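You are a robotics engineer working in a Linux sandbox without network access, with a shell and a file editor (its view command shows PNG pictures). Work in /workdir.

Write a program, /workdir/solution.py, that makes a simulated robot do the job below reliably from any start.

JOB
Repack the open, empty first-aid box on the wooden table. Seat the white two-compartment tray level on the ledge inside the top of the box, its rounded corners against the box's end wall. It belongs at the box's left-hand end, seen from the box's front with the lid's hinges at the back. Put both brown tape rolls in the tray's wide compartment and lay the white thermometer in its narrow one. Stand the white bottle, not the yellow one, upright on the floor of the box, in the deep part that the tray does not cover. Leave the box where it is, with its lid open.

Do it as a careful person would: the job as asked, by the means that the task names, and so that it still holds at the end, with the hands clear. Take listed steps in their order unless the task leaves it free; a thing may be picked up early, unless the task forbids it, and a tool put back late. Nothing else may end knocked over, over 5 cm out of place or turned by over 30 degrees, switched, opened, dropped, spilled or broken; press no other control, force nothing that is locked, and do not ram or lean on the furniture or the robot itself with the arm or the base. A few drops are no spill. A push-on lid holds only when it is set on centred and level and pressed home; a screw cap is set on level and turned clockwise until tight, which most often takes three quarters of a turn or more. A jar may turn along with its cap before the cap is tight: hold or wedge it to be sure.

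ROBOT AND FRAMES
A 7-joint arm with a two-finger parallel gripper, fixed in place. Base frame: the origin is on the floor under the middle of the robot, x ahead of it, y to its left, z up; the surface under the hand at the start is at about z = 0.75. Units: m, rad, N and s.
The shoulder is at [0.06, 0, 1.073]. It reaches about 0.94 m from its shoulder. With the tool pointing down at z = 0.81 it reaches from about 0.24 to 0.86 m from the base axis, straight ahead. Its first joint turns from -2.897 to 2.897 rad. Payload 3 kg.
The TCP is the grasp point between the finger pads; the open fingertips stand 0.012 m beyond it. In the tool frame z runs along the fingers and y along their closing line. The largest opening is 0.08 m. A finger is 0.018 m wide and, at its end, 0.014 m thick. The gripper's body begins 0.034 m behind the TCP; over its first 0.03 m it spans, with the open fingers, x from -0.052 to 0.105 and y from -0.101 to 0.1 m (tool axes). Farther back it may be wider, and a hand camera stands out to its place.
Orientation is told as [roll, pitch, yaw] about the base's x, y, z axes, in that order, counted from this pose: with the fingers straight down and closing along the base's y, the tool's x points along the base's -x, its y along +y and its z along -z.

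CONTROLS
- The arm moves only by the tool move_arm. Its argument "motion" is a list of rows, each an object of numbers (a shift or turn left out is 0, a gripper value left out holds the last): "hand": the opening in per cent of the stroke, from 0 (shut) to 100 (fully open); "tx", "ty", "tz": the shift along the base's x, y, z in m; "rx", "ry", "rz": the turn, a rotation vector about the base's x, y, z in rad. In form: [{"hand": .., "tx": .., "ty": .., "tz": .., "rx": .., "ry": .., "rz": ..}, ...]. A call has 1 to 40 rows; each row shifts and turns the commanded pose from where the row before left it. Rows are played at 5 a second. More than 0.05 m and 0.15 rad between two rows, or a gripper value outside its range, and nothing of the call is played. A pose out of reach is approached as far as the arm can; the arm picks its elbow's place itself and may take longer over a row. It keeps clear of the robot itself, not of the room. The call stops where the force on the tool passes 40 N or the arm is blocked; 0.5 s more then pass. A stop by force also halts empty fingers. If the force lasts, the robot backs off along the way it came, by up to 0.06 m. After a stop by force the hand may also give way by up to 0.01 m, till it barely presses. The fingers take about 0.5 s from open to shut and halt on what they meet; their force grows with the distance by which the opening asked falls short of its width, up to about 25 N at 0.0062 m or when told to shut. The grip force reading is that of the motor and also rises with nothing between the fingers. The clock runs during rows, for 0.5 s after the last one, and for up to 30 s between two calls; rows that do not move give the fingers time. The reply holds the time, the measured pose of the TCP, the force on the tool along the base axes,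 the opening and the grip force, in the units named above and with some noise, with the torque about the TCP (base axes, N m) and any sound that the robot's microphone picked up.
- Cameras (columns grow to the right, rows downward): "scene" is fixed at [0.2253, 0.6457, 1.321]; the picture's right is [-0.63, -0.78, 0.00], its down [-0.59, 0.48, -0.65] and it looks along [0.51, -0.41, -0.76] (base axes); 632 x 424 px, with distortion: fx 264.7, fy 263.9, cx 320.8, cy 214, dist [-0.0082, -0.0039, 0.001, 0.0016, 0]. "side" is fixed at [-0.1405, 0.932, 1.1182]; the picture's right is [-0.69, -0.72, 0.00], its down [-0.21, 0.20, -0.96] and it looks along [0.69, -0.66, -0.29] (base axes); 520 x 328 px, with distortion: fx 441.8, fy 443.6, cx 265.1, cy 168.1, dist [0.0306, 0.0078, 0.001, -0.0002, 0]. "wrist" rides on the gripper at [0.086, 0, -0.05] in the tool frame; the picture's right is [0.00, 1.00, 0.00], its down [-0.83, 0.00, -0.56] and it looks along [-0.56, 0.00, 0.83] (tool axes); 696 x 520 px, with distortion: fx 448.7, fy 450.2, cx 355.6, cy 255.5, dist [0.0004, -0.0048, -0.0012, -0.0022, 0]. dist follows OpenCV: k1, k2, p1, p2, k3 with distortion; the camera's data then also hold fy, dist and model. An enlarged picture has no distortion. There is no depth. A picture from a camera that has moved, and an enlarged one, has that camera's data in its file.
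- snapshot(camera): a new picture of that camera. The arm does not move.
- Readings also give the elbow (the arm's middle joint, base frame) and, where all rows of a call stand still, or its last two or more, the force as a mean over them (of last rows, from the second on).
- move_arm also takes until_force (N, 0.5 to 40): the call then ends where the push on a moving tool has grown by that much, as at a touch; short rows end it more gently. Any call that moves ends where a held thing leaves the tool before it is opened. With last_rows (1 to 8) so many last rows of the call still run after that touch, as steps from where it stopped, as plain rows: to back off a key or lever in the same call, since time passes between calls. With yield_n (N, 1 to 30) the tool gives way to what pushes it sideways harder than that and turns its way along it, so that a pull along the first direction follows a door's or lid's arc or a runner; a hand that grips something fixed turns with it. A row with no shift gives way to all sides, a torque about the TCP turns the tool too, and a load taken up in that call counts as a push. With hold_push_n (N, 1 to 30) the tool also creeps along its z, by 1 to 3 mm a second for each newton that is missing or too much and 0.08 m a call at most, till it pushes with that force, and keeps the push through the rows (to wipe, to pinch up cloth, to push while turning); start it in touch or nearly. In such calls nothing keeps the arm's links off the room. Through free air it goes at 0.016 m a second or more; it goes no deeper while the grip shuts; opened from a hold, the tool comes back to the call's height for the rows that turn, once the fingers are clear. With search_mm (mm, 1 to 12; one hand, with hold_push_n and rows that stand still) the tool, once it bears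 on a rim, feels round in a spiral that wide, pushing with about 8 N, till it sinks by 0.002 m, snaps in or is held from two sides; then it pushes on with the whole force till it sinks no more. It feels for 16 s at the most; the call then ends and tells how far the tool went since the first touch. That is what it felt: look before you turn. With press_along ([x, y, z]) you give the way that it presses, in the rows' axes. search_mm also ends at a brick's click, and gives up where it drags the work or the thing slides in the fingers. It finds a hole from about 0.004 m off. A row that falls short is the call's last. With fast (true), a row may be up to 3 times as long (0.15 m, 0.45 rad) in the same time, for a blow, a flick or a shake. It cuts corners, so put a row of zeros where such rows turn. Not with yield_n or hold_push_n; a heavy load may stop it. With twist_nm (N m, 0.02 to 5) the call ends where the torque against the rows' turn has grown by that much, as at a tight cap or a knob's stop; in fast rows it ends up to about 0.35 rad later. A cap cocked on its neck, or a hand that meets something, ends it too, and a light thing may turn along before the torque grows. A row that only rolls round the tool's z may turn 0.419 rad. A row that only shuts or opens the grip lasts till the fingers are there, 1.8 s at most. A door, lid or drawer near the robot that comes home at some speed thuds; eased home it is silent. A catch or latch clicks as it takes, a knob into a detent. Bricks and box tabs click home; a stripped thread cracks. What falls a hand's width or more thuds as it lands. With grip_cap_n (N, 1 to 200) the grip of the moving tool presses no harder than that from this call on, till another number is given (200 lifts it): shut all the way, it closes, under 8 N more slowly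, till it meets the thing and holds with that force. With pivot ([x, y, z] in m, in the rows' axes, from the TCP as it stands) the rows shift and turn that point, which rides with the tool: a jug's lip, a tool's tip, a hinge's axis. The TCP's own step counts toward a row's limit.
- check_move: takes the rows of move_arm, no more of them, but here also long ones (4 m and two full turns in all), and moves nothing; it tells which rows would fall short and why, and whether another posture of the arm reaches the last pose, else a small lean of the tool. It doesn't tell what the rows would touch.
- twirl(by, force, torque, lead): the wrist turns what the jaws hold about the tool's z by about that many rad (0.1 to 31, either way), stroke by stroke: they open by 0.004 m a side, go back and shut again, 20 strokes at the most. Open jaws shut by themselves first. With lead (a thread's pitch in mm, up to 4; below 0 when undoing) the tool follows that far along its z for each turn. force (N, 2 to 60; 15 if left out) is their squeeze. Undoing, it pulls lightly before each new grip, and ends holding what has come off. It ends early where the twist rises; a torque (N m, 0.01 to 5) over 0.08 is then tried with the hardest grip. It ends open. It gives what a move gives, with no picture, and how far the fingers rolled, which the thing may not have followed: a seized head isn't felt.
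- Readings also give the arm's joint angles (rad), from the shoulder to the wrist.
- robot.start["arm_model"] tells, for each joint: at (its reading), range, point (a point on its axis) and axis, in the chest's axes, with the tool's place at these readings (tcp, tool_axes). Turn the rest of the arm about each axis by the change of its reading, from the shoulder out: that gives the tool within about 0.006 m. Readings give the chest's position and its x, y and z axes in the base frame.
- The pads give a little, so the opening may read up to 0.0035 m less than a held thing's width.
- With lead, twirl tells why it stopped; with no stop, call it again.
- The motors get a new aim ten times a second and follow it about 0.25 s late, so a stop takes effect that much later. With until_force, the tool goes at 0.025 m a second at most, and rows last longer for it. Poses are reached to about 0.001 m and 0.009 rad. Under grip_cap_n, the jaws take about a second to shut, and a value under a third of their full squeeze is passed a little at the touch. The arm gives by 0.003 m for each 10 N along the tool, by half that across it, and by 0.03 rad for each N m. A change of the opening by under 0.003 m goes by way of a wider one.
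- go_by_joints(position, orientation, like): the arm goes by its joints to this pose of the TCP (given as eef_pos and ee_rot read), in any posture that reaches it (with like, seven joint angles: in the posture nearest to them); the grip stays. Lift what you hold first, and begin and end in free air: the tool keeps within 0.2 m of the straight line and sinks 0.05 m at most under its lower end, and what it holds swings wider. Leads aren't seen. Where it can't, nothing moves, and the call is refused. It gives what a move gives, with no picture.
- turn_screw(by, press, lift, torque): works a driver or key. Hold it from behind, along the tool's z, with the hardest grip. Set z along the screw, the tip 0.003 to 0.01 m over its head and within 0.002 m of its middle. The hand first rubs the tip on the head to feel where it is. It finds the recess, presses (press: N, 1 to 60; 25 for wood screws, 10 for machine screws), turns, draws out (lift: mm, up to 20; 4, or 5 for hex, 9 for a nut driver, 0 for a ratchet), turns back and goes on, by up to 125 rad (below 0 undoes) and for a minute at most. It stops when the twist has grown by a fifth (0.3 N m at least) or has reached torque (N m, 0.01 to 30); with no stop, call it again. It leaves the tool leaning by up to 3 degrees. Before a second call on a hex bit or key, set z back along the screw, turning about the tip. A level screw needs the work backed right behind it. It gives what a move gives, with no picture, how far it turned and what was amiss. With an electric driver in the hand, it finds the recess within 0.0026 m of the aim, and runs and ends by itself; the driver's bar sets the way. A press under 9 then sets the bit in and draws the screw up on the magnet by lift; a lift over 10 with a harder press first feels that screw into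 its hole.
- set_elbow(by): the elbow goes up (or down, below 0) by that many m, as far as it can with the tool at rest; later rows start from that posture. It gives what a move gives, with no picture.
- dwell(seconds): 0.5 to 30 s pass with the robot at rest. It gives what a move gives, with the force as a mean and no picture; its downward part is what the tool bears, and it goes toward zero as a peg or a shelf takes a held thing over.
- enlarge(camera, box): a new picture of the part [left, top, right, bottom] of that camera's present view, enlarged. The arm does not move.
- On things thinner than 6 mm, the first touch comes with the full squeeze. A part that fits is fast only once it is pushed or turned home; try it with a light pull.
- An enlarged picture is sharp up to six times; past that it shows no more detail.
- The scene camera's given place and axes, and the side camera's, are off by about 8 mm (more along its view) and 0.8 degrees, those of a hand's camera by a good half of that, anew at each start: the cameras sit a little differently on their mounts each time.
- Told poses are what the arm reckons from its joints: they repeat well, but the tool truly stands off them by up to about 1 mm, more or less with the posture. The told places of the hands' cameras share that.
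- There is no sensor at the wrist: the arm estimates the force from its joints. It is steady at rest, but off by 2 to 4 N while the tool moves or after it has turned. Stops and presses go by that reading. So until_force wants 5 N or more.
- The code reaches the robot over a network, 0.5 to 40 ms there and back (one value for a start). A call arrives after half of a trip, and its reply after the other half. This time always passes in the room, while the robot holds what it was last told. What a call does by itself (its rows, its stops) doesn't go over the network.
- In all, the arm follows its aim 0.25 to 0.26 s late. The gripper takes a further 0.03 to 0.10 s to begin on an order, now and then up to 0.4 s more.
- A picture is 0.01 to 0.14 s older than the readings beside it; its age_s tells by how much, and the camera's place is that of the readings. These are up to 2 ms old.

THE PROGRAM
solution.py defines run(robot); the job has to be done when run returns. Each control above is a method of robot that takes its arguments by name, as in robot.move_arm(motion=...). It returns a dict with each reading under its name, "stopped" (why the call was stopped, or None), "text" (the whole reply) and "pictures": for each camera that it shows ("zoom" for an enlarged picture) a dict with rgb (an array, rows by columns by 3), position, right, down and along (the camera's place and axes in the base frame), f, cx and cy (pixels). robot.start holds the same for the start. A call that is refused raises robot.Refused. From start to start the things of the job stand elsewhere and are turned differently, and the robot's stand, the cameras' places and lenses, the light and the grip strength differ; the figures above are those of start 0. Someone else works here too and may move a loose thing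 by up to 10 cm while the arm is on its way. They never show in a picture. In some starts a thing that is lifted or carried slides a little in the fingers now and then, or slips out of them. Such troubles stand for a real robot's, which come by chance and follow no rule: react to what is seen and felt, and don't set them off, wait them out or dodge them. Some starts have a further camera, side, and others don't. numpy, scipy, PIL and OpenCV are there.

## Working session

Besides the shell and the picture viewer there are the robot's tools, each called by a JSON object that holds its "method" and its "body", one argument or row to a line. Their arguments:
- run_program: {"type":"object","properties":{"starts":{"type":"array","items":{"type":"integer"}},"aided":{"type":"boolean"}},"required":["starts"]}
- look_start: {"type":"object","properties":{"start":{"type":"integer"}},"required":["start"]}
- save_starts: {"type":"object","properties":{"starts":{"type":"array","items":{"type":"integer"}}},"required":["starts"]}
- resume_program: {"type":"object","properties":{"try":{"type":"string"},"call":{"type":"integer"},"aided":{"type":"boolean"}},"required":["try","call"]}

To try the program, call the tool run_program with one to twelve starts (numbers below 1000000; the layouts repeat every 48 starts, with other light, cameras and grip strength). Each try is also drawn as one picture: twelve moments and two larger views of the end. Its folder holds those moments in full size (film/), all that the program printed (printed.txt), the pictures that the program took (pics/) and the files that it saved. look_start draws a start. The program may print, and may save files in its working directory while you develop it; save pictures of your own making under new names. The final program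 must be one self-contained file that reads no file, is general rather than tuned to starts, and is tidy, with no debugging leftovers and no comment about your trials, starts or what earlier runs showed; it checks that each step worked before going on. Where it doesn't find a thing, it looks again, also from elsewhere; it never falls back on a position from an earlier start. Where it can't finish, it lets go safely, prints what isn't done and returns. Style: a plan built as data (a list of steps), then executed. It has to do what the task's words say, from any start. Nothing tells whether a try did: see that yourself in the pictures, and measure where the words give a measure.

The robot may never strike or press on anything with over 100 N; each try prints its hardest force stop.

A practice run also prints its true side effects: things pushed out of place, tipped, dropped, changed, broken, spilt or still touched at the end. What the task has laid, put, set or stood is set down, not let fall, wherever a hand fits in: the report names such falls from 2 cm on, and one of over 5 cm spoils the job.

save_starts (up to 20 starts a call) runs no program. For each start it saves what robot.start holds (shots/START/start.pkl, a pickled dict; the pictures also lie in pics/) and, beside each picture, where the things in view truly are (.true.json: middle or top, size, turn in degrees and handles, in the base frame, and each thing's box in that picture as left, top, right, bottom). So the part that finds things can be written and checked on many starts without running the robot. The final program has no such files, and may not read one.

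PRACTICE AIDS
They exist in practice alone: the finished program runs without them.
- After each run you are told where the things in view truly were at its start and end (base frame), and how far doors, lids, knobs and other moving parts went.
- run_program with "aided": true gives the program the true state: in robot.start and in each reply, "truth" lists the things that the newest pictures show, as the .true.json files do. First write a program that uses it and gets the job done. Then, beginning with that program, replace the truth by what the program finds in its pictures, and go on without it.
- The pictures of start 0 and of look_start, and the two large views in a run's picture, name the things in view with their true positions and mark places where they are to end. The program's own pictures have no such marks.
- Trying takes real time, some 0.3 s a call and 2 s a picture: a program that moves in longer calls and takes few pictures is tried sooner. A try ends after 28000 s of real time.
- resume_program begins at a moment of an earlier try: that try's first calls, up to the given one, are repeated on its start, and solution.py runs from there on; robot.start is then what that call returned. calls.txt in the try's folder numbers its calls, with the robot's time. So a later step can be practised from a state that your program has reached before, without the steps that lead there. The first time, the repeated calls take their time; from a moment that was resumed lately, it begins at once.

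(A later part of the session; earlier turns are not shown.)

{"method": "run_program", "body": {
  "starts": [2,3,5,7,9,11,13,17],
  "aided": true
}}

```text
start 2: the program ran to its end; ended at 297 s after 185 calls; force stops 0; side effects: none; picture: runs/037_start2/film.png
truly, at the start (base frame, m): lift-out tray middle [0.574, 0.249, 0.766], turned 58.0 degrees; first-aid box ledge top [0.777, 0.294, 0.814], turned -89.0 degrees; plaster tape roll middle [0.531, 0.438, 0.762], turned -147.0 degrees; wide tray well top [0.563, 0.232, 0.753], turned 58.0 degrees; plaster tape roll middle [0.301, 0.602, 0.762], turned -2.0 degrees; digital thermometer middle [0.385, 0.531, 0.755], turned 99.0 degrees; narrow tray well top [0.595, 0.283, 0.753], turned 58.0 degrees; alcohol bottle middle [0.307, 0.484, 0.806], turned 114.0 degrees; first-aid box well top [0.779, 0.183, 0.753], turned -89.0 degrees; bottle cap middle [0.76, -0.043, 0.839], turned -58.0 degrees; clear case lid middle [0.56, -0.148, 0.778], turned to -0.0 degrees (shut 0.0, open 95.0); carton flap middle [0.649, -0.12, 0.771], turned to -0.0 degrees (shut 0.0, open 88.0); paper scrap middle [0.578, -0.033, 0.754], its own corners [[0.557, -0.039, 0.75], [0.589, -0.052, 0.75], [0.593, -0.03, 0.755], [0.568, -0.014, 0.75]], 100% lying open; iodine swab sachet middle [0.57, -0.131, 0.758]; alcohol swab sachet middle [0.575, -0.125, 0.756]; clear plastic case middle [0.559, -0.148, 0.761], turned -118.0 degrees
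truly, at the end (base frame, m): lift-out tray middle [0.777, 0.293, 0.831], turned -89.0 degrees; first-aid box ledge top [0.777, 0.294, 0.814], turned -89.0 degrees; plaster tape roll middle [0.531, 0.438, 0.762], turned -147.0 degrees; wide tray well top [0.777, 0.313, 0.817], turned -89.0 degrees; plaster tape roll middle [0.301, 0.602, 0.762], turned -2.0 degrees; digital thermometer middle [0.77, 0.253, 0.823], turned -179.0 degrees; narrow tray well top [0.778, 0.253, 0.817], turned -89.0 degrees; alcohol bottle middle [0.372, 0.34, 0.806], turned 160.0 degrees; first-aid box well top [0.779, 0.183, 0.753], turned -89.0 degrees; bottle cap middle [0.372, 0.34, 0.857], turned 160.0 degrees; long wrapped bandage middle [0.516, 0.084, 0.762]; torn foil wrapper middle [0.612, 0.031, 0.753], its own corners [[0.592, 0.102, 0.75], [0.531, 0.041, 0.762], [0.636, -0.049, 0.77], [0.684, 0.022, 0.759]], 100% lying open; torn paper sleeve middle [0.641, 0.064, 0.754], its own corners [[0.612, 0.088, 0.754], [0.63, 0.032, 0.759], [0.674, 0.042, 0.765], [0.654, 0.098, 0.76]], 100% lying open; paper scrap middle [0.578, -0.033, 0.754], its own corners [[0.557, -0.039, 0.75], [0.589, -0.052, 0.75], [0.593, -0.03, 0.755], [0.568, -0.014, 0.75]], 100% lying open; bottle cap middle [0.76, -0.043, 0.839], turned -58.0 degrees; clear case lid middle [0.56, -0.148, 0.778], turned to -0.0 degrees (shut 0.0, open 95.0)
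truly, parts that move: clear case lid turns from 0 (shut) to 95 (open) degrees: -0 at the start, -0 to -0 on the way, -0 at the end; carton flap turns from 0 (shut) to 88 (open) degrees: -0 at the start, -0 to -0 on the way, -0 at the end; red latch turns from 0 (shut) to 70 (open) degrees: 70.7 at the start, 70.7 to 70.7 on the way, 70.7 at the end; first-aid box lid turns from 0 (shut) to 90 (open) degrees: 107.7 at the start, 107.7 to 107.7 on the way, 107.7 at the end; red carry handle turns from 0 (shut) to 90 (open) degrees: 0.3 at the start, 0.3 to 0.3 on the way, 0.3 at the end; thermometer button slides from 0 (shut) to 1 (open) mm: -0 at the start, -0 to -0 on the way, -0 at the end
The box is packed.

start 3: the program ran to its end; ended at 276 s after 169 calls; force stops 0; side effects: none; picture: runs/037_start3/film.png
truly, at the start (base frame, m): lift-out tray middle [0.569, 0.208, 0.766], turned 81.0 degrees; first-aid box ledge top [0.777, 0.244, 0.814], turned -89.0 degrees; plaster tape roll middle [0.607, 0.485, 0.762], turned -46.0 degrees; wide tray well top [0.566, 0.188, 0.753], turned 81.0 degrees; plaster tape roll middle [0.326, 0.406, 0.762], turned 68.0 degrees; digital thermometer middle [0.341, 0.505, 0.755], turned -176.0 degrees; narrow tray well top [0.575, 0.247, 0.753], turned 81.0 degrees; alcohol bottle middle [0.415, 0.431, 0.806], turned -28.0 degrees; first-aid box well top [0.779, 0.133, 0.753], turned -89.0 degrees; bottle cap middle [0.415, 0.431, 0.857], turned -28.0 degrees; thermometer button middle [0.394, 0.508, 0.762], slid to -0.0 (shut 0.0, open 0.001)
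truly, at the end (base frame, m): lift-out tray middle [0.776, 0.243, 0.831], turned -89.0 degrees; first-aid box ledge top [0.777, 0.245, 0.814], turned -90.0 degrees; plaster tape roll middle [0.565, 0.484, 0.762], turned 135.0 degrees; wide tray well top [0.776, 0.263, 0.817], turned -89.0 degrees; plaster tape roll middle [0.326, 0.406, 0.762], turned 68.0 degrees; digital thermometer middle [0.773, 0.213, 0.824], turned -180.0 degrees; narrow tray well top [0.777, 0.203, 0.817], turned -89.0 degrees; alcohol bottle middle [0.415, 0.431, 0.806], turned -28.0 degrees; long wrapped bandage middle [0.517, 0.034, 0.762]; bottle cap middle [0.415, 0.431, 0.857], turned -28.0 degrees; torn foil wrapper middle [0.612, -0.019, 0.753], its own corners [[0.592, 0.051, 0.75], [0.531, -0.009, 0.762], [0.636, -0.099, 0.77], [0.684, -0.028, 0.759]], 100% lying open; torn paper sleeve middle [0.641, 0.014, 0.754], its own corners [[0.612, 0.038, 0.754], [0.63, -0.018, 0.759], [0.674, -0.008, 0.765], [0.654, 0.048, 0.76]], 100% lying open; paper scrap middle [0.578, -0.083, 0.754], its own corners [[0.557, -0.089, 0.75], [0.589, -0.102, 0.75], [0.593, -0.08, 0.755], [0.568, -0.064, 0.75]], 100% lying open; first-aid box middle [0.779, 0.19, 0.802], turned -90.0 degrees; paper scrap middle [0.737, 0.054, 0.753], its own corners [[0.738, 0.077, 0.751], [0.717, 0.049, 0.751], [0.735, 0.032, 0.753], [0.754, 0.059, 0.75]], 100% lying open; bottle cap middle [0.76, -0.093, 0.839], turned -58.0 degrees
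truly, parts that move: thermometer button slides from 0 (shut) to 1 (open) mm: -0 at the start, -0 to -0 on the way, -0 at the end; clear case lid turns from 0 (shut) to 95 (open) degrees: -0 at the start, -0 to -0 on the way, -0 at the end; red latch turns from 0 (shut) to 70 (open) degrees: 70.7 at the start, 70.7 to 70.7 on the way, 70.7 at the end; first-aid box lid turns from 0 (shut) to 90 (open) degrees: 107.7 at the start, 107.7 to 108.4 on the way, 108.3 at the end; red carry handle turns from 0 (shut) to 90 (open) degrees: 0.3 at the start, 0.3 to 0.3 on the way, 0.3 at the end
The box is packed.

start 5: the program ran to its end; ended at 1433 s after 1121 calls; force stops 0; side effects: thermometer was dropped, not set down; digital thermometer was let fall 8 cm into its place; picture: runs/037_start5/film.png
truly, at the start (base frame, m): lift-out tray middle [0.515, 0.394, 0.766], turned -172.0 degrees; first-aid box ledge top [0.777, 0.294, 0.814], turned -89.0 degrees; plaster tape roll middle [0.472, 0.626, 0.762], turned 17.0 degrees; wide tray well top [0.535, 0.397, 0.753], turned -172.0 degrees; plaster tape roll middle [0.444, 0.169, 0.762], turned 16.0 degrees; digital thermometer middle [0.341, 0.362, 0.755], turned -118.0 degrees; narrow tray well top [0.475, 0.389, 0.753], turned -172.0 degrees; alcohol bottle middle [0.251, 0.4, 0.806], turned -43.0 degrees; clear case lid middle [0.56, -0.148, 0.778], turned to -0.0 degrees (shut 0.0, open 95.0); iodine swab sachet middle [0.57, -0.131, 0.758]; clear plastic case middle [0.559, -0.148, 0.761], turned -118.0 degrees; alcohol swab sachet middle [0.546, -0.173, 0.756]; paper scrap middle [0.578, -0.033, 0.754], its own corners [[0.557, -0.039, 0.75], [0.589, -0.052, 0.75], [0.593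, -0.03, 0.755], [0.568, -0.014, 0.75]], 100% lying open; alcohol swab sachet middle [0.575, -0.125, 0.756]; long wrapped bandage middle [0.516, 0.084, 0.762]; cough syrup carton middle [0.615, -0.184, 0.771], turned -28.0 degrees
truly, at the end (base frame, m): lift-out tray middle [0.778, 0.295, 0.831], turned -89.0 degrees; first-aid box ledge top [0.777, 0.296, 0.814], turned -90.0 degrees; plaster tape roll middle [0.472, 0.626, 0.762], turned 17.0 degrees; wide tray well top [0.777, 0.315, 0.817], turned -89.0 degrees; plaster tape roll middle [0.485, 0.164, 0.762], turned 34.0 degrees; digital thermometer middle [0.615, 0.239, 0.755], turned 134.0 degrees; narrow tray well top [0.778, 0.255, 0.817], turned -89.0 degrees; alcohol bottle middle [0.251, 0.4, 0.806], turned -43.0 degrees; long wrapped bandage middle [0.516, 0.084, 0.762]; torn foil wrapper middle [0.612, 0.031, 0.753], its own corners [[0.592, 0.102, 0.75], [0.531, 0.041, 0.762], [0.636, -0.049, 0.77], [0.684, 0.022, 0.759]], 100% lying open; thermometer button middle [0.652, 0.201, 0.762], slid to -0.0 (shut 0.0, open 0.001); torn paper sleeve middle [0.641, 0.064, 0.754], its own corners [[0.612, 0.088, 0.754], [0.63, 0.032, 0.759], [0.674, 0.042, 0.765], [0.654, 0.098, 0.76]], 100% lying open; paper scrap middle [0.578, -0.033, 0.754], its own corners [[0.557, -0.039, 0.75], [0.589, -0.052, 0.75], [0.593, -0.03, 0.755], [0.568, -0.014, 0.75]], 100% lying open; bottle cap middle [0.251, 0.4, 0.857], turned -43.0 degrees; bottle cap middle [0.76, -0.043, 0.839], turned -58.0 degrees; clear case lid middle [0.56, -0.148, 0.778], turned to -0.0 degrees (shut 0.0, open 95.0)
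truly, parts that move: clear case lid turns from 0 (shut) to 95 (open) degrees: -0 at the start, -0 to -0 on the way, -0 at the end; thermometer button slides from 0 (shut) to 1 (open) mm: -0 at the start, -0 to -0 on the way, -0 at the end; red latch turns from 0 (shut) to 70 (open) degrees: 70.7 at the start, 70.7 to 70.7 on the way, 70.7 at the end; first-aid box lid turns from 0 (shut) to 90 (open) degrees: 107.7 at the start, 107.7 to 108.2 on the way, 108.2 at the end; red carry handle turns from 0 (shut) to 90 (open) degrees: 0.3 at the start, 0.3 to 0.3 on the way, 0.3 at the end
Not done: lay the thermometer in the narrow compartment.

start 7: the program ran to its end; ended at 351 s after 249 calls; force stops 0; side effects: digital thermometer was let fall 5 cm into its place; picture: runs/037_start7/film.png
truly, at the start (base frame, m): lift-out tray middle [0.54, 0.27, 0.766], turned -90.0 degrees; first-aid box ledge top [0.777, 0.294, 0.814], turned -89.0 degrees; plaster tape roll middle [0.556, 0.4, 0.762], turned 23.0 degrees; wide tray well top [0.54, 0.29, 0.753], turned -90.0 degrees; plaster tape roll middle [0.317, 0.455, 0.762], turned -6.0 degrees; digital thermometer middle [0.425, 0.481, 0.755], turned 59.0 degrees; narrow tray well top [0.54, 0.23, 0.753], turned -90.0 degrees; alcohol bottle middle [0.42, 0.153, 0.806], turned -143.0 degrees; clear case lid middle [0.559, -0.148, 0.778], turned to -0.0 degrees (shut 0.0, open 95.0); bottle cap middle [0.42, 0.153, 0.857], turned -143.0 degrees; paper scrap middle [0.578, -0.033, 0.754], its own corners [[0.557, -0.039, 0.75], [0.589, -0.052, 0.75], [0.593, -0.03, 0.755], [0.568, -0.014, 0.75]], 100% lying open; iodine swab sachet middle [0.57, -0.131, 0.758]; alcohol swab sachet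 middle [0.575, -0.125, 0.756]; clear plastic case middle [0.559, -0.148, 0.761], turned -118.0 degrees; alcohol swab sachet middle [0.546, -0.173, 0.756]; carton flap middle [0.649, -0.121, 0.771], turned to -0.0 degrees (shut 0.0, open 88.0)
truly, at the end (base frame, m): lift-out tray middle [0.777, 0.294, 0.831], turned -89.0 degrees; first-aid box ledge top [0.777, 0.295, 0.814], turned -90.0 degrees; plaster tape roll middle [0.548, 0.452, 0.762], turned 19.0 degrees; wide tray well top [0.777, 0.314, 0.817], turned -89.0 degrees; plaster tape roll middle [0.317, 0.455, 0.762], turned -6.0 degrees; digital thermometer middle [0.655, 0.273, 0.755], turned 58.0 degrees; narrow tray well top [0.778, 0.254, 0.817], turned -89.0 degrees; alcohol bottle middle [0.42, 0.153, 0.806], turned -143.0 degrees; bottle cap middle [0.42, 0.153, 0.857], turned -143.0 degrees; long wrapped bandage middle [0.517, 0.084, 0.762]; thermometer button middle [0.627, 0.228, 0.762], slid to -0.0 (shut 0.0, open 0.001); torn foil wrapper middle [0.612, 0.031, 0.753], its own corners [[0.592, 0.101, 0.75], [0.531, 0.041, 0.762], [0.636, -0.049, 0.77], [0.684, 0.022, 0.759]], 100% lying open; torn paper sleeve middle [0.641, 0.064, 0.754], its own corners [[0.612, 0.088, 0.754], [0.63, 0.032, 0.759], [0.674, 0.042, 0.765], [0.654, 0.098, 0.76]], 100% lying open; paper scrap middle [0.578, -0.033, 0.754], its own corners [[0.557, -0.039, 0.75], [0.589, -0.052, 0.75], [0.593, -0.03, 0.755], [0.568, -0.014, 0.75]], 100% lying open
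truly, parts that move: clear case lid turns from 0 (shut) to 95 (open) degrees: -0 at the start, -0 to -0 on the way, -0 at the end; carton flap turns from 0 (shut) to 88 (open) degrees: -0 at the start, -0 to -0 on the way, -0 at the end; thermometer button slides from 0 (shut) to 1 (open) mm: -0 at the start, -0 to -0 on the way, -0 at the end; red latch turns from 0 (shut) to 70 (open) degrees: 70.7 at the start, 70.7 to 70.7 on the way, 70.7 at the end; first-aid box lid turns from 0 (shut) to 90 (open) degrees: 107.7 at the start, 107.7 to 108 on the way, 108 at the end; red carry handle turns from 0 (shut) to 90 (open) degrees: 0.3 at the start, 0.3 to 0.3 on the way, 0.3 at the end
Not done: lay the thermometer in the narrow compartment.

start 9: the program ran to its end; ended at 307 s after 206 calls; force stops 0; side effects: thermometer was dropped, not set down; digital thermometer was let fall 5 cm into its place; picture: runs/037_start9/film.png
truly, at the start (base frame, m): lift-out tray middle [0.559, 0.284, 0.766], turned -117.0 degrees; first-aid box ledge top [0.777, 0.294, 0.814], turned -89.0 degrees; plaster tape roll middle [0.624, 0.527, 0.762], turned 56.0 degrees; wide tray well top [0.568, 0.302, 0.753], turned -117.0 degrees; plaster tape roll middle [0.396, 0.479, 0.762], turned 22.0 degrees; digital thermometer middle [0.327, 0.643, 0.755], turned 101.0 degrees; narrow tray well top [0.541, 0.248, 0.753], turned -117.0 degrees; alcohol bottle middle [0.38, 0.072, 0.806], turned 96.0 degrees; bottle cap middle [0.38, 0.072, 0.857], turned 96.0 degrees; long wrapped bandage middle [0.517, 0.084, 0.762]; torn paper sleeve middle [0.641, 0.064, 0.754], its own corners [[0.612, 0.088, 0.754], [0.63, 0.032, 0.759], [0.674, 0.042, 0.765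], [0.654, 0.098, 0.76]], 100% lying open; torn foil wrapper middle [0.612, 0.031, 0.753], its own corners [[0.592, 0.101, 0.75], [0.531, 0.041, 0.762], [0.636, -0.049, 0.77], [0.684, 0.022, 0.759]], 100% lying open
truly, at the end (base frame, m): lift-out tray middle [0.778, 0.295, 0.831], turned -89.0 degrees; first-aid box ledge top [0.778, 0.296, 0.814], turned -90.0 degrees; plaster tape roll middle [0.624, 0.527, 0.762], turned 56.0 degrees; wide tray well top [0.778, 0.315, 0.817], turned -89.0 degrees; plaster tape roll middle [0.396, 0.479, 0.762], turned 22.0 degrees; digital thermometer middle [0.645, 0.189, 0.755], turned 75.0 degrees; narrow tray well top [0.778, 0.255, 0.817], turned -89.0 degrees; alcohol bottle middle [0.38, 0.072, 0.806], turned 96.0 degrees; bottle cap middle [0.38, 0.072, 0.857], turned 96.0 degrees; long wrapped bandage middle [0.517, 0.084, 0.762]; thermometer button middle [0.631, 0.138, 0.762], slid to -0.0 (shut 0.0, open 0.001); torn foil wrapper middle [0.612, 0.031, 0.753], its own corners [[0.592, 0.101, 0.75], [0.531, 0.041, 0.762], [0.636, -0.049, 0.77], [0.684, 0.022, 0.759]], 100% lying open; torn paper sleeve middle [0.641, 0.064, 0.754], its own corners [[0.612, 0.088, 0.754], [0.63, 0.032, 0.759], [0.674, 0.042, 0.765], [0.654, 0.098, 0.76]], 100% lying open; paper scrap middle [0.578, -0.033, 0.754], its own corners [[0.557, -0.039, 0.75], [0.589, -0.052, 0.75], [0.593, -0.03, 0.755], [0.568, -0.014, 0.75]], 100% lying open; bottle cap middle [0.76, -0.043, 0.839], turned -58.0 degrees; clear case lid middle [0.559, -0.148, 0.778], turned to -0.0 degrees (shut 0.0, open 95.0)
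truly, parts that move: clear case lid turns from 0 (shut) to 95 (open) degrees: -0 at the start, -0 to -0 on the way, -0 at the end; red latch turns from 0 (shut) to 70 (open) degrees: 70.7 at the start, 70.7 to 70.7 on the way, 70.7 at the end; first-aid box lid turns from 0 (shut) to 90 (open) degrees: 107.7 at the start, 107.7 to 108.2 on the way, 108.2 at the end; red carry handle turns from 0 (shut) to 90 (open) degrees: 0.3 at the start, 0.3 to 0.3 on the way, 0.3 at the end; thermometer button slides from 0 (shut) to 1 (open) mm: -0 at the start, -0 to -0 on the way, -0 at the end
Not done: lay the thermometer in the narrow compartment.

start 11: the program ran to its end; ended at 1546 s after 1109 calls; force stops 0; side effects: thermometer was dropped, not set down; digital thermometer was let fall 6 cm into its place; picture: runs/037_start11/film.png
truly, at the start (base frame, m): lift-out tray middle [0.539, 0.359, 0.766], turned 90.0 degrees; first-aid box ledge top [0.777, 0.344, 0.814], turned -89.0 degrees; plaster tape roll middle [0.578, 0.508, 0.762], turned 152.0 degrees; wide tray well top [0.539, 0.339, 0.753], turned 90.0 degrees; plaster tape roll middle [0.355, 0.281, 0.762], turned 105.0 degrees; digital thermometer middle [0.455, 0.561, 0.755], turned 40.0 degrees; narrow tray well top [0.539, 0.399, 0.753], turned 90.0 degrees; alcohol bottle middle [0.412, 0.117, 0.806], turned -89.0 degrees; first-aid box well top [0.779, 0.233, 0.753], turned -89.0 degrees; bottle cap middle [0.412, 0.117, 0.857], turned -89.0 degrees; thermometer button middle [0.414, 0.526, 0.762], slid to -0.0 (shut 0.0, open 0.001)
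truly, at the end (base frame, m): lift-out tray middle [0.779, 0.345, 0.831], turned -89.0 degrees; first-aid box ledge top [0.778, 0.346, 0.814], turned -90.0 degrees; plaster tape roll middle [0.531, 0.516, 0.762], turned 143.0 degrees; wide tray well top [0.778, 0.365, 0.817], turned -89.0 degrees; plaster tape roll middle [0.355, 0.281, 0.762], turned 105.0 degrees; digital thermometer middle [0.645, 0.369, 0.755], turned 78.0 degrees; narrow tray well top [0.779, 0.305, 0.817], turned -89.0 degrees; alcohol bottle middle [0.412, 0.117, 0.806], turned -89.0 degrees; bottle cap middle [0.412, 0.117, 0.857], turned -89.0 degrees; long wrapped bandage middle [0.516, 0.134, 0.762]; torn foil wrapper middle [0.612, 0.081, 0.753], its own corners [[0.592, 0.152, 0.75], [0.531, 0.091, 0.762], [0.636, 0.001, 0.77], [0.684, 0.072, 0.759]], 100% lying open; paper scrap middle [0.578, 0.017, 0.754], its own corners [[0.557, 0.011, 0.75], [0.589, -0.002, 0.75], [0.593, 0.02, 0.755], [0.568, 0.036, 0.75]], 100% lying open; torn paper sleeve middle [0.641, 0.114, 0.754], its own corners [[0.612, 0.138, 0.754], [0.63, 0.082, 0.759], [0.674, 0.092, 0.765], [0.654, 0.148, 0.76]], 100% lying open; thermometer button middle [0.634, 0.316, 0.762], slid to -0.0 (shut 0.0, open 0.001); clear case lid middle [0.56, -0.098, 0.778], turned to -0.0 degrees (shut 0.0, open 95.0); bottle cap middle [0.76, 0.007, 0.839], turned -58.0 degrees
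truly, parts that move: thermometer button slides from 0 (shut) to 1 (open) mm: -0 at the start, -0 to -0 on the way, -0 at the end; clear case lid turns from 0 (shut) to 95 (open) degrees: -0 at the start, -0 to -0 on the way, -0 at the end; red latch turns from 0 (shut) to 70 (open) degrees: 70.7 at the start, 70.7 to 70.7 on the way, 70.7 at the end; first-aid box lid turns from 0 (shut) to 90 (open) degrees: 107.7 at the start, 107.7 to 108 on the way, 108 at the end; red carry handle turns from 0 (shut) to 90 (open) degrees: 0.3 at the start, 0.3 to 0.3 on the way, 0.3 at the end
Not done: lay the thermometer in the narrow compartment.

start 13: the program ran to its end; ended at 209 s after 116 calls; force stops 0; side effects: none; picture: runs/037_start13/film.png
truly, at the start (base frame, m): lift-out tray middle [0.57, 0.359, 0.766], turned -160.0 degrees; first-aid box ledge top [0.695, 0.545, 0.814], turned -44.0 degrees; plaster tape roll middle [0.185, 0.584, 0.762], turned -74.0 degrees; wide tray well top [0.589, 0.366, 0.753], turned -160.0 degrees; plaster tape roll middle [0.385, 0.354, 0.762], turned -1.0 degrees; digital thermometer middle [0.161, 0.475, 0.755], turned 102.0 degrees; narrow tray well top [0.532, 0.346, 0.753], turned -160.0 degrees; alcohol bottle middle [0.434, 0.048, 0.806], turned -107.0 degrees; long gauze roll middle [0.515, 0.572, 0.763]; short gauze roll middle [0.572, 0.562, 0.764]; bottle cap middle [0.434, 0.048, 0.857], turned -107.0 degrees
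truly, at the end (base frame, m): lift-out tray middle [0.696, 0.545, 0.831], turned -44.0 degrees; first-aid box ledge top [0.695, 0.546, 0.814], turned -44.0 degrees; plaster tape roll middle [0.185, 0.584, 0.762], turned -74.0 degrees; wide tray well top [0.681, 0.559, 0.817], turned -44.0 degrees; plaster tape roll middle [0.385, 0.354, 0.762], turned -1.0 degrees; digital thermometer middle [0.722, 0.513, 0.823], turned -134.0 degrees; narrow tray well top [0.724, 0.517, 0.817], turned -44.0 degrees; alcohol bottle middle [0.434, 0.048, 0.806], turned -107.0 degrees; bottle cap middle [0.434, 0.048, 0.857], turned -107.0 degrees; long wrapped bandage middle [0.659, 0.213, 0.762]
truly, parts that move: thermometer button slides from 0 (shut) to 1 (open) mm: -0 at the start, -0 to -0 on the way, -0 at the end; red latch turns from 0 (shut) to 70 (open) degrees: 70.7 at the start, 70.7 to 70.7 on the way, 70.7 at the end; first-aid box lid turns from 0 (shut) to 90 (open) degrees: 107.7 at the start, 107.7 to 107.9 on the way, 107.9 at the end; red carry handle turns from 0 (shut) to 90 (open) degrees: 0.3 at the start, 0.3 to 0.3 on the way, 0.3 at the end
The box is packed.

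start 17: the program ran to its end; ended at 1776 s after 1171 calls; force stops 0; side effects: thermometer was dropped, not set down; digital thermometer was let fall 6 cm into its place; picture: runs/037_start17/film.png
truly, at the start (base frame, m): lift-out tray middle [0.6, 0.2, 0.766], turned -92.0 degrees; first-aid box ledge top [0.827, 0.244, 0.814], turned -89.0 degrees; plaster tape roll middle [0.669, 0.497, 0.762], turned -40.0 degrees; wide tray well top [0.601, 0.22, 0.753], turned -92.0 degrees; plaster tape roll middle [0.326, 0.284, 0.762], turned -35.0 degrees; digital thermometer middle [0.386, 0.404, 0.755], turned -77.0 degrees; narrow tray well top [0.599, 0.16, 0.753], turned -92.0 degrees; alcohol bottle middle [0.359, 0.089, 0.806], turned 132.0 degrees; first-aid box well top [0.829, 0.133, 0.753], turned -89.0 degrees; bottle cap middle [0.359, 0.089, 0.857], turned 132.0 degrees; long wrapped bandage middle [0.567, 0.034, 0.762]; clear case lid middle [0.609, -0.198, 0.778], turned to -0.0 degrees (shut 0.0, open 95.0); paper scrap middle [0.628, -0.083, 0.754], its own corners [[0.607, -0.089, 0.75], [0.639, -0.102, 0.75], [0.643, -0.08, 0.755], [0.618, -0.064, 0.75]], 100% lying open; iodine swab sachet middle [0.62, -0.181, 0.758]; clear plastic case middle [0.609, -0.198, 0.761], turned -118.0 degrees; alcohol swab sachet middle [0.625, -0.175, 0.756]
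truly, at the end (base frame, m): lift-out tray middle [0.827, 0.245, 0.831], turned -89.0 degrees; first-aid box ledge top [0.827, 0.246, 0.814], turned -90.0 degrees; plaster tape roll middle [0.627, 0.468, 0.762], turned -157.0 degrees; wide tray well top [0.827, 0.265, 0.817], turned -89.0 degrees; plaster tape roll middle [0.326, 0.284, 0.762], turned -35.0 degrees; digital thermometer middle [0.686, 0.325, 0.76], turned -131.0 degrees; narrow tray well top [0.828, 0.205, 0.817], turned -89.0 degrees; alcohol bottle middle [0.359, 0.089, 0.806], turned 132.0 degrees; first-aid box well top [0.827, 0.134, 0.753], turned -90.0 degrees; bottle cap middle [0.359, 0.089, 0.857], turned 132.0 degrees; long wrapped bandage middle [0.567, 0.034, 0.762]; torn foil wrapper middle [0.662, -0.019, 0.753], its own corners [[0.642, 0.051, 0.75], [0.581, -0.009, 0.762], [0.686, -0.099, 0.77], [0.734, -0.028, 0.759]], 100% lying open; torn paper sleeve middle [0.691, 0.014, 0.754], its own corners [[0.662, 0.038, 0.754], [0.68, -0.018, 0.759], [0.724, -0.008, 0.765], [0.704, 0.047, 0.76]], 100% lying open; paper scrap middle [0.628, -0.083, 0.754], its own corners [[0.607, -0.089, 0.75], [0.639, -0.102, 0.75], [0.643, -0.08, 0.755], [0.618, -0.064, 0.75]], 100% lying open
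truly, parts that move: clear case lid turns from 0 (shut) to 95 (open) degrees: -0 at the start, -0 to -0 on the way, -0 at the end; thermometer button slides from 0 (shut) to 1 (open) mm: -0 at the start, -0 to -0 on the way, -0 at the end; red latch turns from 0 (shut) to 70 (open) degrees: 70.7 at the start, 70.7 to 70.7 on the way, 70.7 at the end; first-aid box lid turns from 0 (shut) to 90 (open) degrees: 107.7 at the start, 107.7 to 108.5 on the way, 108.5 at the end; red carry handle turns from 0 (shut) to 90 (open) degrees: 0.3 at the start, 0.3 to 0.3 on the way, 0.3 at the end
Not done: lay the thermometer in the narrow compartment.
```

```bash
cd /workdir && for s in 2 3 5 7 9 11 13 17; do echo "== $s"; grep -E "CHAOS|nudge|Setback|make_room|Not done|packed|stopped=" runs/037_start$s/notes.txt | sed -n 1,22p | cut -c1-170; done
```

```text
== 2
   [call 8 t=8.5] stopped=None force=[-1.0, 1.5, 1.3] ['out of reach, approached as far as the arm can: row 1']
   [call 12 t=14.7] stopped=None force=[-0.7, 1.7, -1.5] ['out of reach, approached as far as the arm can: row 1']
   [call 25 t=47.8] stopped=None force=[-2.1, -0.5, -1.7] ['out of reach, approached as far as the arm can: row 1']
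   [call 64 t=120.3] stopped=stopped in row 10: the force on the tool changed by as much as was asked; the commanded pose now lies on the row's line, as far along as the 
   [call 66 t=122.6] stopped=stopped in row 1: the force on the tool changed by as much as was asked; the commanded pose now lies on the row's line, as far along as the t
  71   134s p18 make_room thermometer
   [call 90 t=161.2] stopped=stopped in row 10: the force on the tool changed by as much as was asked; the commanded pose now lies on the row's line, as far along as the 
 112   189s p26 CHAOS near [  1.4 -15.2   6. ]
Setback: chaos.
 125   209s p28 make_room thermometer
 125   209s p28  best_nudge thermometer: at [  1.4 -15.2] hand [-83.8   0.   15.3] z [-0.   0.2 -1. ] way [52. 30.]
 125   209s p28  nudge thermometer
 125   209s p28    best_nudge thermometer: at [  1.4 -15.2] hand [-83.8   0.   15.3] z [-0.   0.2 -1. ] way [52. 30.]
 128   214s p29    best_nudge thermometer: at [  1.5 -15.2] hand [-83.8   0.   15.3] z [-0.   0.2 -1. ] way [52. 30.]
 141   230s p31 make_room thermometer
 141   230s p31  best_nudge thermometer: at [ -1.6 -14.3] hand [-52.  -22.4  16.2] z [-0.  -0.3 -1. ] way [30. 52.]
 141   230s p31  nudge thermometer
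 141   230s p31    best_nudge thermometer: at [ -1.6 -14.3] hand [-52.  -22.4  16.2] z [-0.  -0.3 -1. ] way [30. 52.]
 144   237s p32    best_nudge thermometer: at [ -1.4 -14.3] hand [-52.  -22.4  16.2] z [-0.  -0.3 -1. ] way [30. 52.]
The box is packed.
== 3
   [call 5 t=6.0] stopped=None force=[0.5, 2.1, -0.4] ['out of reach, approached as far as the arm can: row 1']
   [call 9 t=9.9] stopped=None force=[-0.6, 0.6, 0.2] ['out of reach, approached as far as the arm can: row 1']
   [call 13 t=14.1] stopped=None force=[-2.5, -1.7, -1.4] ['out of reach, approached as far as the arm can: row 1']
   [call 26 t=47.1] stopped=None force=[-2.1, 0.2, 1.4] ['out of reach, approached as far as the arm can: row 1']
  62   119s p15 make_room thermometer
  76   140s p18  CHAOS near [-10.  -12.7   8. ]
Setback: chaos.
  89   159s p20 make_room thermometer
   [call 106 t=189.4] stopped=stopped in row 10: the force on the tool changed by as much as was asked; the commanded pose now lies on the row's line, as far along as the
 114   203s p25 make_room thermometer
 114   203s p25  best_nudge thermometer: at [-10.3 -14. ] hand [-20.    7.  -16.3] z [ 0.  -0.9 -0.5] way [ 0. -0.]
 114   203s p25  nudge thermometer
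 114   203s p25    best_nudge thermometer: at [-10.3 -14. ] hand [-20.    7.  -16.3] z [ 0.  -0.9 -0.5] way [ 0. -0.]
 117   211s p26    best_nudge thermometer: at [-10.3 -13.9] hand [-20.    7.  -16.3] z [ 0.  -0.9 -0.5] way [ 0. -0.]
 159   263s p33 make_room thermometer
Setback: no grip on the thermometer.
Setback: the thermometer is not where it was.
The box is packed.
== 5
   [call 8 t=8.2] stopped=None force=[1.3, 1.5, 0.4] ['out of reach, approached as far as the arm can: row 1']
   [call 12 t=14.7] stopped=None force=[0.5, -1.3, 0.3] ['out of reach, approached as far as the arm can: row 1']
   [call 19 t=34.2] stopped=None force=[0.6, 0.4, 0.4] ['out of reach, approached as far as the arm can: row 1']
   [call 26 t=51.6] stopped=None force=[0.7, 2.1, 0.0] ['out of reach, approached as far as the arm can: row 1']
  75   146s p19 CHAOS near [ -0.7 -14.7   8.5]
Setback: chaos.
  88   168s p21 make_room thermometer
  88   168s p21  best_nudge thermometer: at [ -0.6 -14.7] hand [ 42.  -23.   16.2] z [-0.2 -0.2 -1. ] way [30. 52.]
  88   168s p21  nudge thermometer
  88   168s p21    best_nudge thermometer: at [ -0.6 -14.7] hand [ 42.  -23.   16.2] z [-0.2 -0.2 -1. ] way [30. 52.]
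  91   176s p22    best_nudge thermometer: at [ -0.6 -14.7] hand [ 42.  -23.   16.2] z [-0.2 -0.2 -1. ] way [30. 52.]
 103   192s p24 make_room thermometer
 132   225s p29 make_room thermometer
   [call 153 t=250.0] stopped=stopped in row 10: the force on the tool changed by as much as was asked; the commanded pose now lies on the row's line, as far along as the
 161   259s p34 make_room thermometer
   [call 182 t=283.7] stopped=stopped in row 10: the force on the tool changed by as much as was asked; the commanded pose now lies on the row's line, as far along as the
 190   293s p39 make_room thermometer
   [call 211 t=318.2] stopped=stopped in row 10: the force on the tool changed by as much as was asked; the commanded pose now lies on the row's line, as far along as the
 219   328s p44 make_room thermometer
   [call 238 t=350.7] stopped=stopped in row 10: the force on the tool changed by as much as was asked; the commanded pose now lies on the row's line, as far along as the
 246   360s p49 make_room thermometer
   [call 267 t=385.3] stopped=stopped in row 10: the force on the tool changed by as much as was asked; the commanded pose now lies on the row's line, as far along as the
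== 7
   [call 8 t=8.5] stopped=None force=[-2.6, 2.7, -0.1] ['out of reach, approached as far as the arm can: row 1']
   [call 12 t=14.8] stopped=None force=[0.6, 2.2, -3.0] ['out of reach, approached as far as the arm can: row 1']
   [call 16 t=19.0] stopped=None force=[2.6, 1.5, -2.9] ['out of reach, approached as far as the arm can: row 1']
   [call 23 t=40.2] stopped=None force=[-2.4, 3.0, 1.2] ['out of reach, approached as far as the arm can: row 1']
   [call 30 t=57.4] stopped=None force=[-2.2, 1.7, 2.5] ['out of reach, approached as far as the arm can: row 1']
   [call 64 t=118.2] stopped=stopped in row 1: the force on the tool changed by as much as was asked; the commanded pose now lies on the row's line, as far along as the t
  84   141s p19 CHAOS near [ -1.9 -13.4   6. ]
Setback: chaos.
  97   159s p21 make_room thermometer
 123   193s p26 make_room thermometer
 123   193s p26  best_nudge thermometer: at [ -1.8 -13.3] hand [-84.6   0.   14. ] z [ 0.  0. -1.] way [52. 30.]
 123   193s p26  nudge thermometer
 123   193s p26    best_nudge thermometer: at [ -1.8 -13.3] hand [-84.6   0.   14. ] z [ 0.  0. -1.] way [52. 30.]
 126   199s p27    best_nudge thermometer: at [ -1.8 -13.2] hand [-84.6   0.   14. ] z [ 0.  0. -1.] way [52. 30.]
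 140   216s p29 make_room thermometer
 140   216s p29  best_nudge thermometer: at [ -3.5 -12.2] None
Setback: no grip on the thermometer.
 143   220s p30 make_room thermometer
 143   220s p30  best_nudge thermometer: at [ -3.5 -12.2] None
Setback: no grip on the thermometer.
 146   224s p31 make_room thermometer
 146   224s p31  best_nudge thermometer: at [ -3.5 -12.2] None
== 9
   [call 8 t=9.4] stopped=None force=[-0.7, -2.0, 1.0] ['out of reach, approached as far as the arm can: row 1']
   [call 12 t=13.2] stopped=None force=[-0.3, 1.9, 1.0] ['out of reach, approached as far as the arm can: row 1']
   [call 16 t=17.3] stopped=None force=[-1.0, 4.2, 1.6] ['out of reach, approached as far as the arm can: row 1']
   [call 29 t=53.7] stopped=None force=[-0.4, -12.0, -1.5] ['out of reach, approached as far as the arm can: row 1']
  78   135s p19 CHAOS near [  4.9 -13.6   6. ]
Setback: chaos.
  91   154s p21 make_room thermometer
  91   154s p21  best_nudge thermometer: at [  5.1 -13.3] None
Setback: no grip on the thermometer.
  94   160s p22 make_room thermometer
  94   160s p22  best_nudge thermometer: at [  5.1 -13.3] None
Setback: no grip on the thermometer.
  97   164s p23 make_room thermometer
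  97   164s p23  best_nudge thermometer: at [  5.1 -13.3] None
Setback: no grip on the thermometer.
 100   168s p24 make_room thermometer
 100   168s p24  best_nudge thermometer: at [  5.1 -13.3] None
Setback: no grip on the thermometer.
 103   172s p25 make_room thermometer
 103   172s p25  best_nudge thermometer: at [  5.1 -13.3] None
Setback: no grip on the thermometer.
 106   176s p26 make_room thermometer
== 11
   [call 5 t=7.1] stopped=None force=[-1.0, 2.1, -0.4] ['out of reach, approached as far as the arm can: row 1']
   [call 9 t=11.4] stopped=None force=[-0.9, 0.3, 0.3] ['out of reach, approached as far as the arm can: row 1']
   [call 13 t=15.3] stopped=None force=[-0.4, -0.8, 0.2] ['out of reach, approached as far as the arm can: row 1']
   [call 17 t=19.3] stopped=None force=[-0.5, -2.8, 0.9] ['out of reach, approached as far as the arm can: row 1']
   [call 24 t=40.5] stopped=None force=[-1.6, 3.9, -2.3] ['out of reach, approached as far as the arm can: row 1']
   [call 31 t=58.5] stopped=None force=[-2.1, 3.3, -2.8] ['out of reach, approached as far as the arm can: row 1']
   [call 69 t=133.5] stopped=stopped in row 1: the force on the tool changed by as much as was asked; the commanded pose now lies on the row's line, as far along as the t
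  87   161s p21 CHAOS near [ -7.9 -13.    6. ]
Setback: chaos.
 100   181s p23 make_room thermometer
 127   217s p28 make_room thermometer
 156   255s p33 make_room thermometer
 182   289s p38 make_room thermometer
 211   327s p43 make_room thermometer
 237   361s p48 make_room thermometer
   [call 256 t=386.2] stopped=stopped in row 10: the force on the tool changed by as much as was asked; the commanded pose now lies on the row's line, as far along as the
 264   397s p53 make_room thermometer
 288   430s p58 make_room thermometer
   [call 307 t=455.7] stopped=stopped in row 10: the force on the tool changed by as much as was asked; the commanded pose now lies on the row's line, as far along as the
 315   467s p63 make_room thermometer
 341   502s p68 make_room thermometer
 366   536s p73 make_room thermometer
== 13
   [call 8 t=10.3] stopped=None force=[0.9, -0.8, 0.6] ['out of reach, approached as far as the arm can: row 1']
   [call 12 t=14.3] stopped=None force=[-0.7, 0.8, 1.6] ['out of reach, approached as far as the arm can: row 1']
   [call 25 t=47.9] stopped=None force=[2.9, 0.3, 1.5] ['out of reach, approached as far as the arm can: row 1']
   [call 80 t=149.1] stopped=stopped in row 8: the held thing left the tool; the commanded pose is now the measured one force=[-1.3, 1.0, 0.6] []
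Setback: the arm was held up (stopped in row 8: the held thing left the tool; the commanded pose is now the measured one).
The box is packed.
== 17
   [call 8 t=8.4] stopped=None force=[0.8, -0.3, -1.2] ['out of reach, approached as far as the arm can: row 1']
   [call 12 t=14.8] stopped=None force=[-0.8, -0.9, -0.2] ['out of reach, approached as far as the arm can: row 1']
   [call 25 t=49.9] stopped=None force=[2.6, -1.6, -0.6] ['out of reach, approached as far as the arm can: row 1']
Setback: the tray has moved.
 100   170s p24 CHAOS near [-13.9 -14.8   6. ]
Setback: chaos.
 113   188s p26 make_room thermometer
 139   230s p31 make_room thermometer
 167   271s p36 make_room thermometer
 196   313s p41 make_room thermometer
 220   351s p46 make_room thermometer
 249   393s p51 make_room thermometer
 274   432s p56 make_room thermometer
   [call 295 t=462.1] stopped=stopped in row 10: the force on the tool changed by as much as was asked; the commanded pose now lies on the row's line, as far along as the
 303   474s p61 make_room thermometer
   [call 322 t=502.8] stopped=stopped in row 10: the force on the tool changed by as much as was asked; the commanded pose now lies on the row's line, as far along as the
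 330   515s p66 make_room thermometer
 357   556s p71 make_room thermometer
 386   598s p76 make_room thermometer
   [call 407 t=630.4] stopped=stopped in row 10: the force on the tool changed by as much as was asked; the commanded pose now lies on the row's line, as far along as the
 415   643s p81 make_room thermometer
 444   686s p86 make_room thermometer
```

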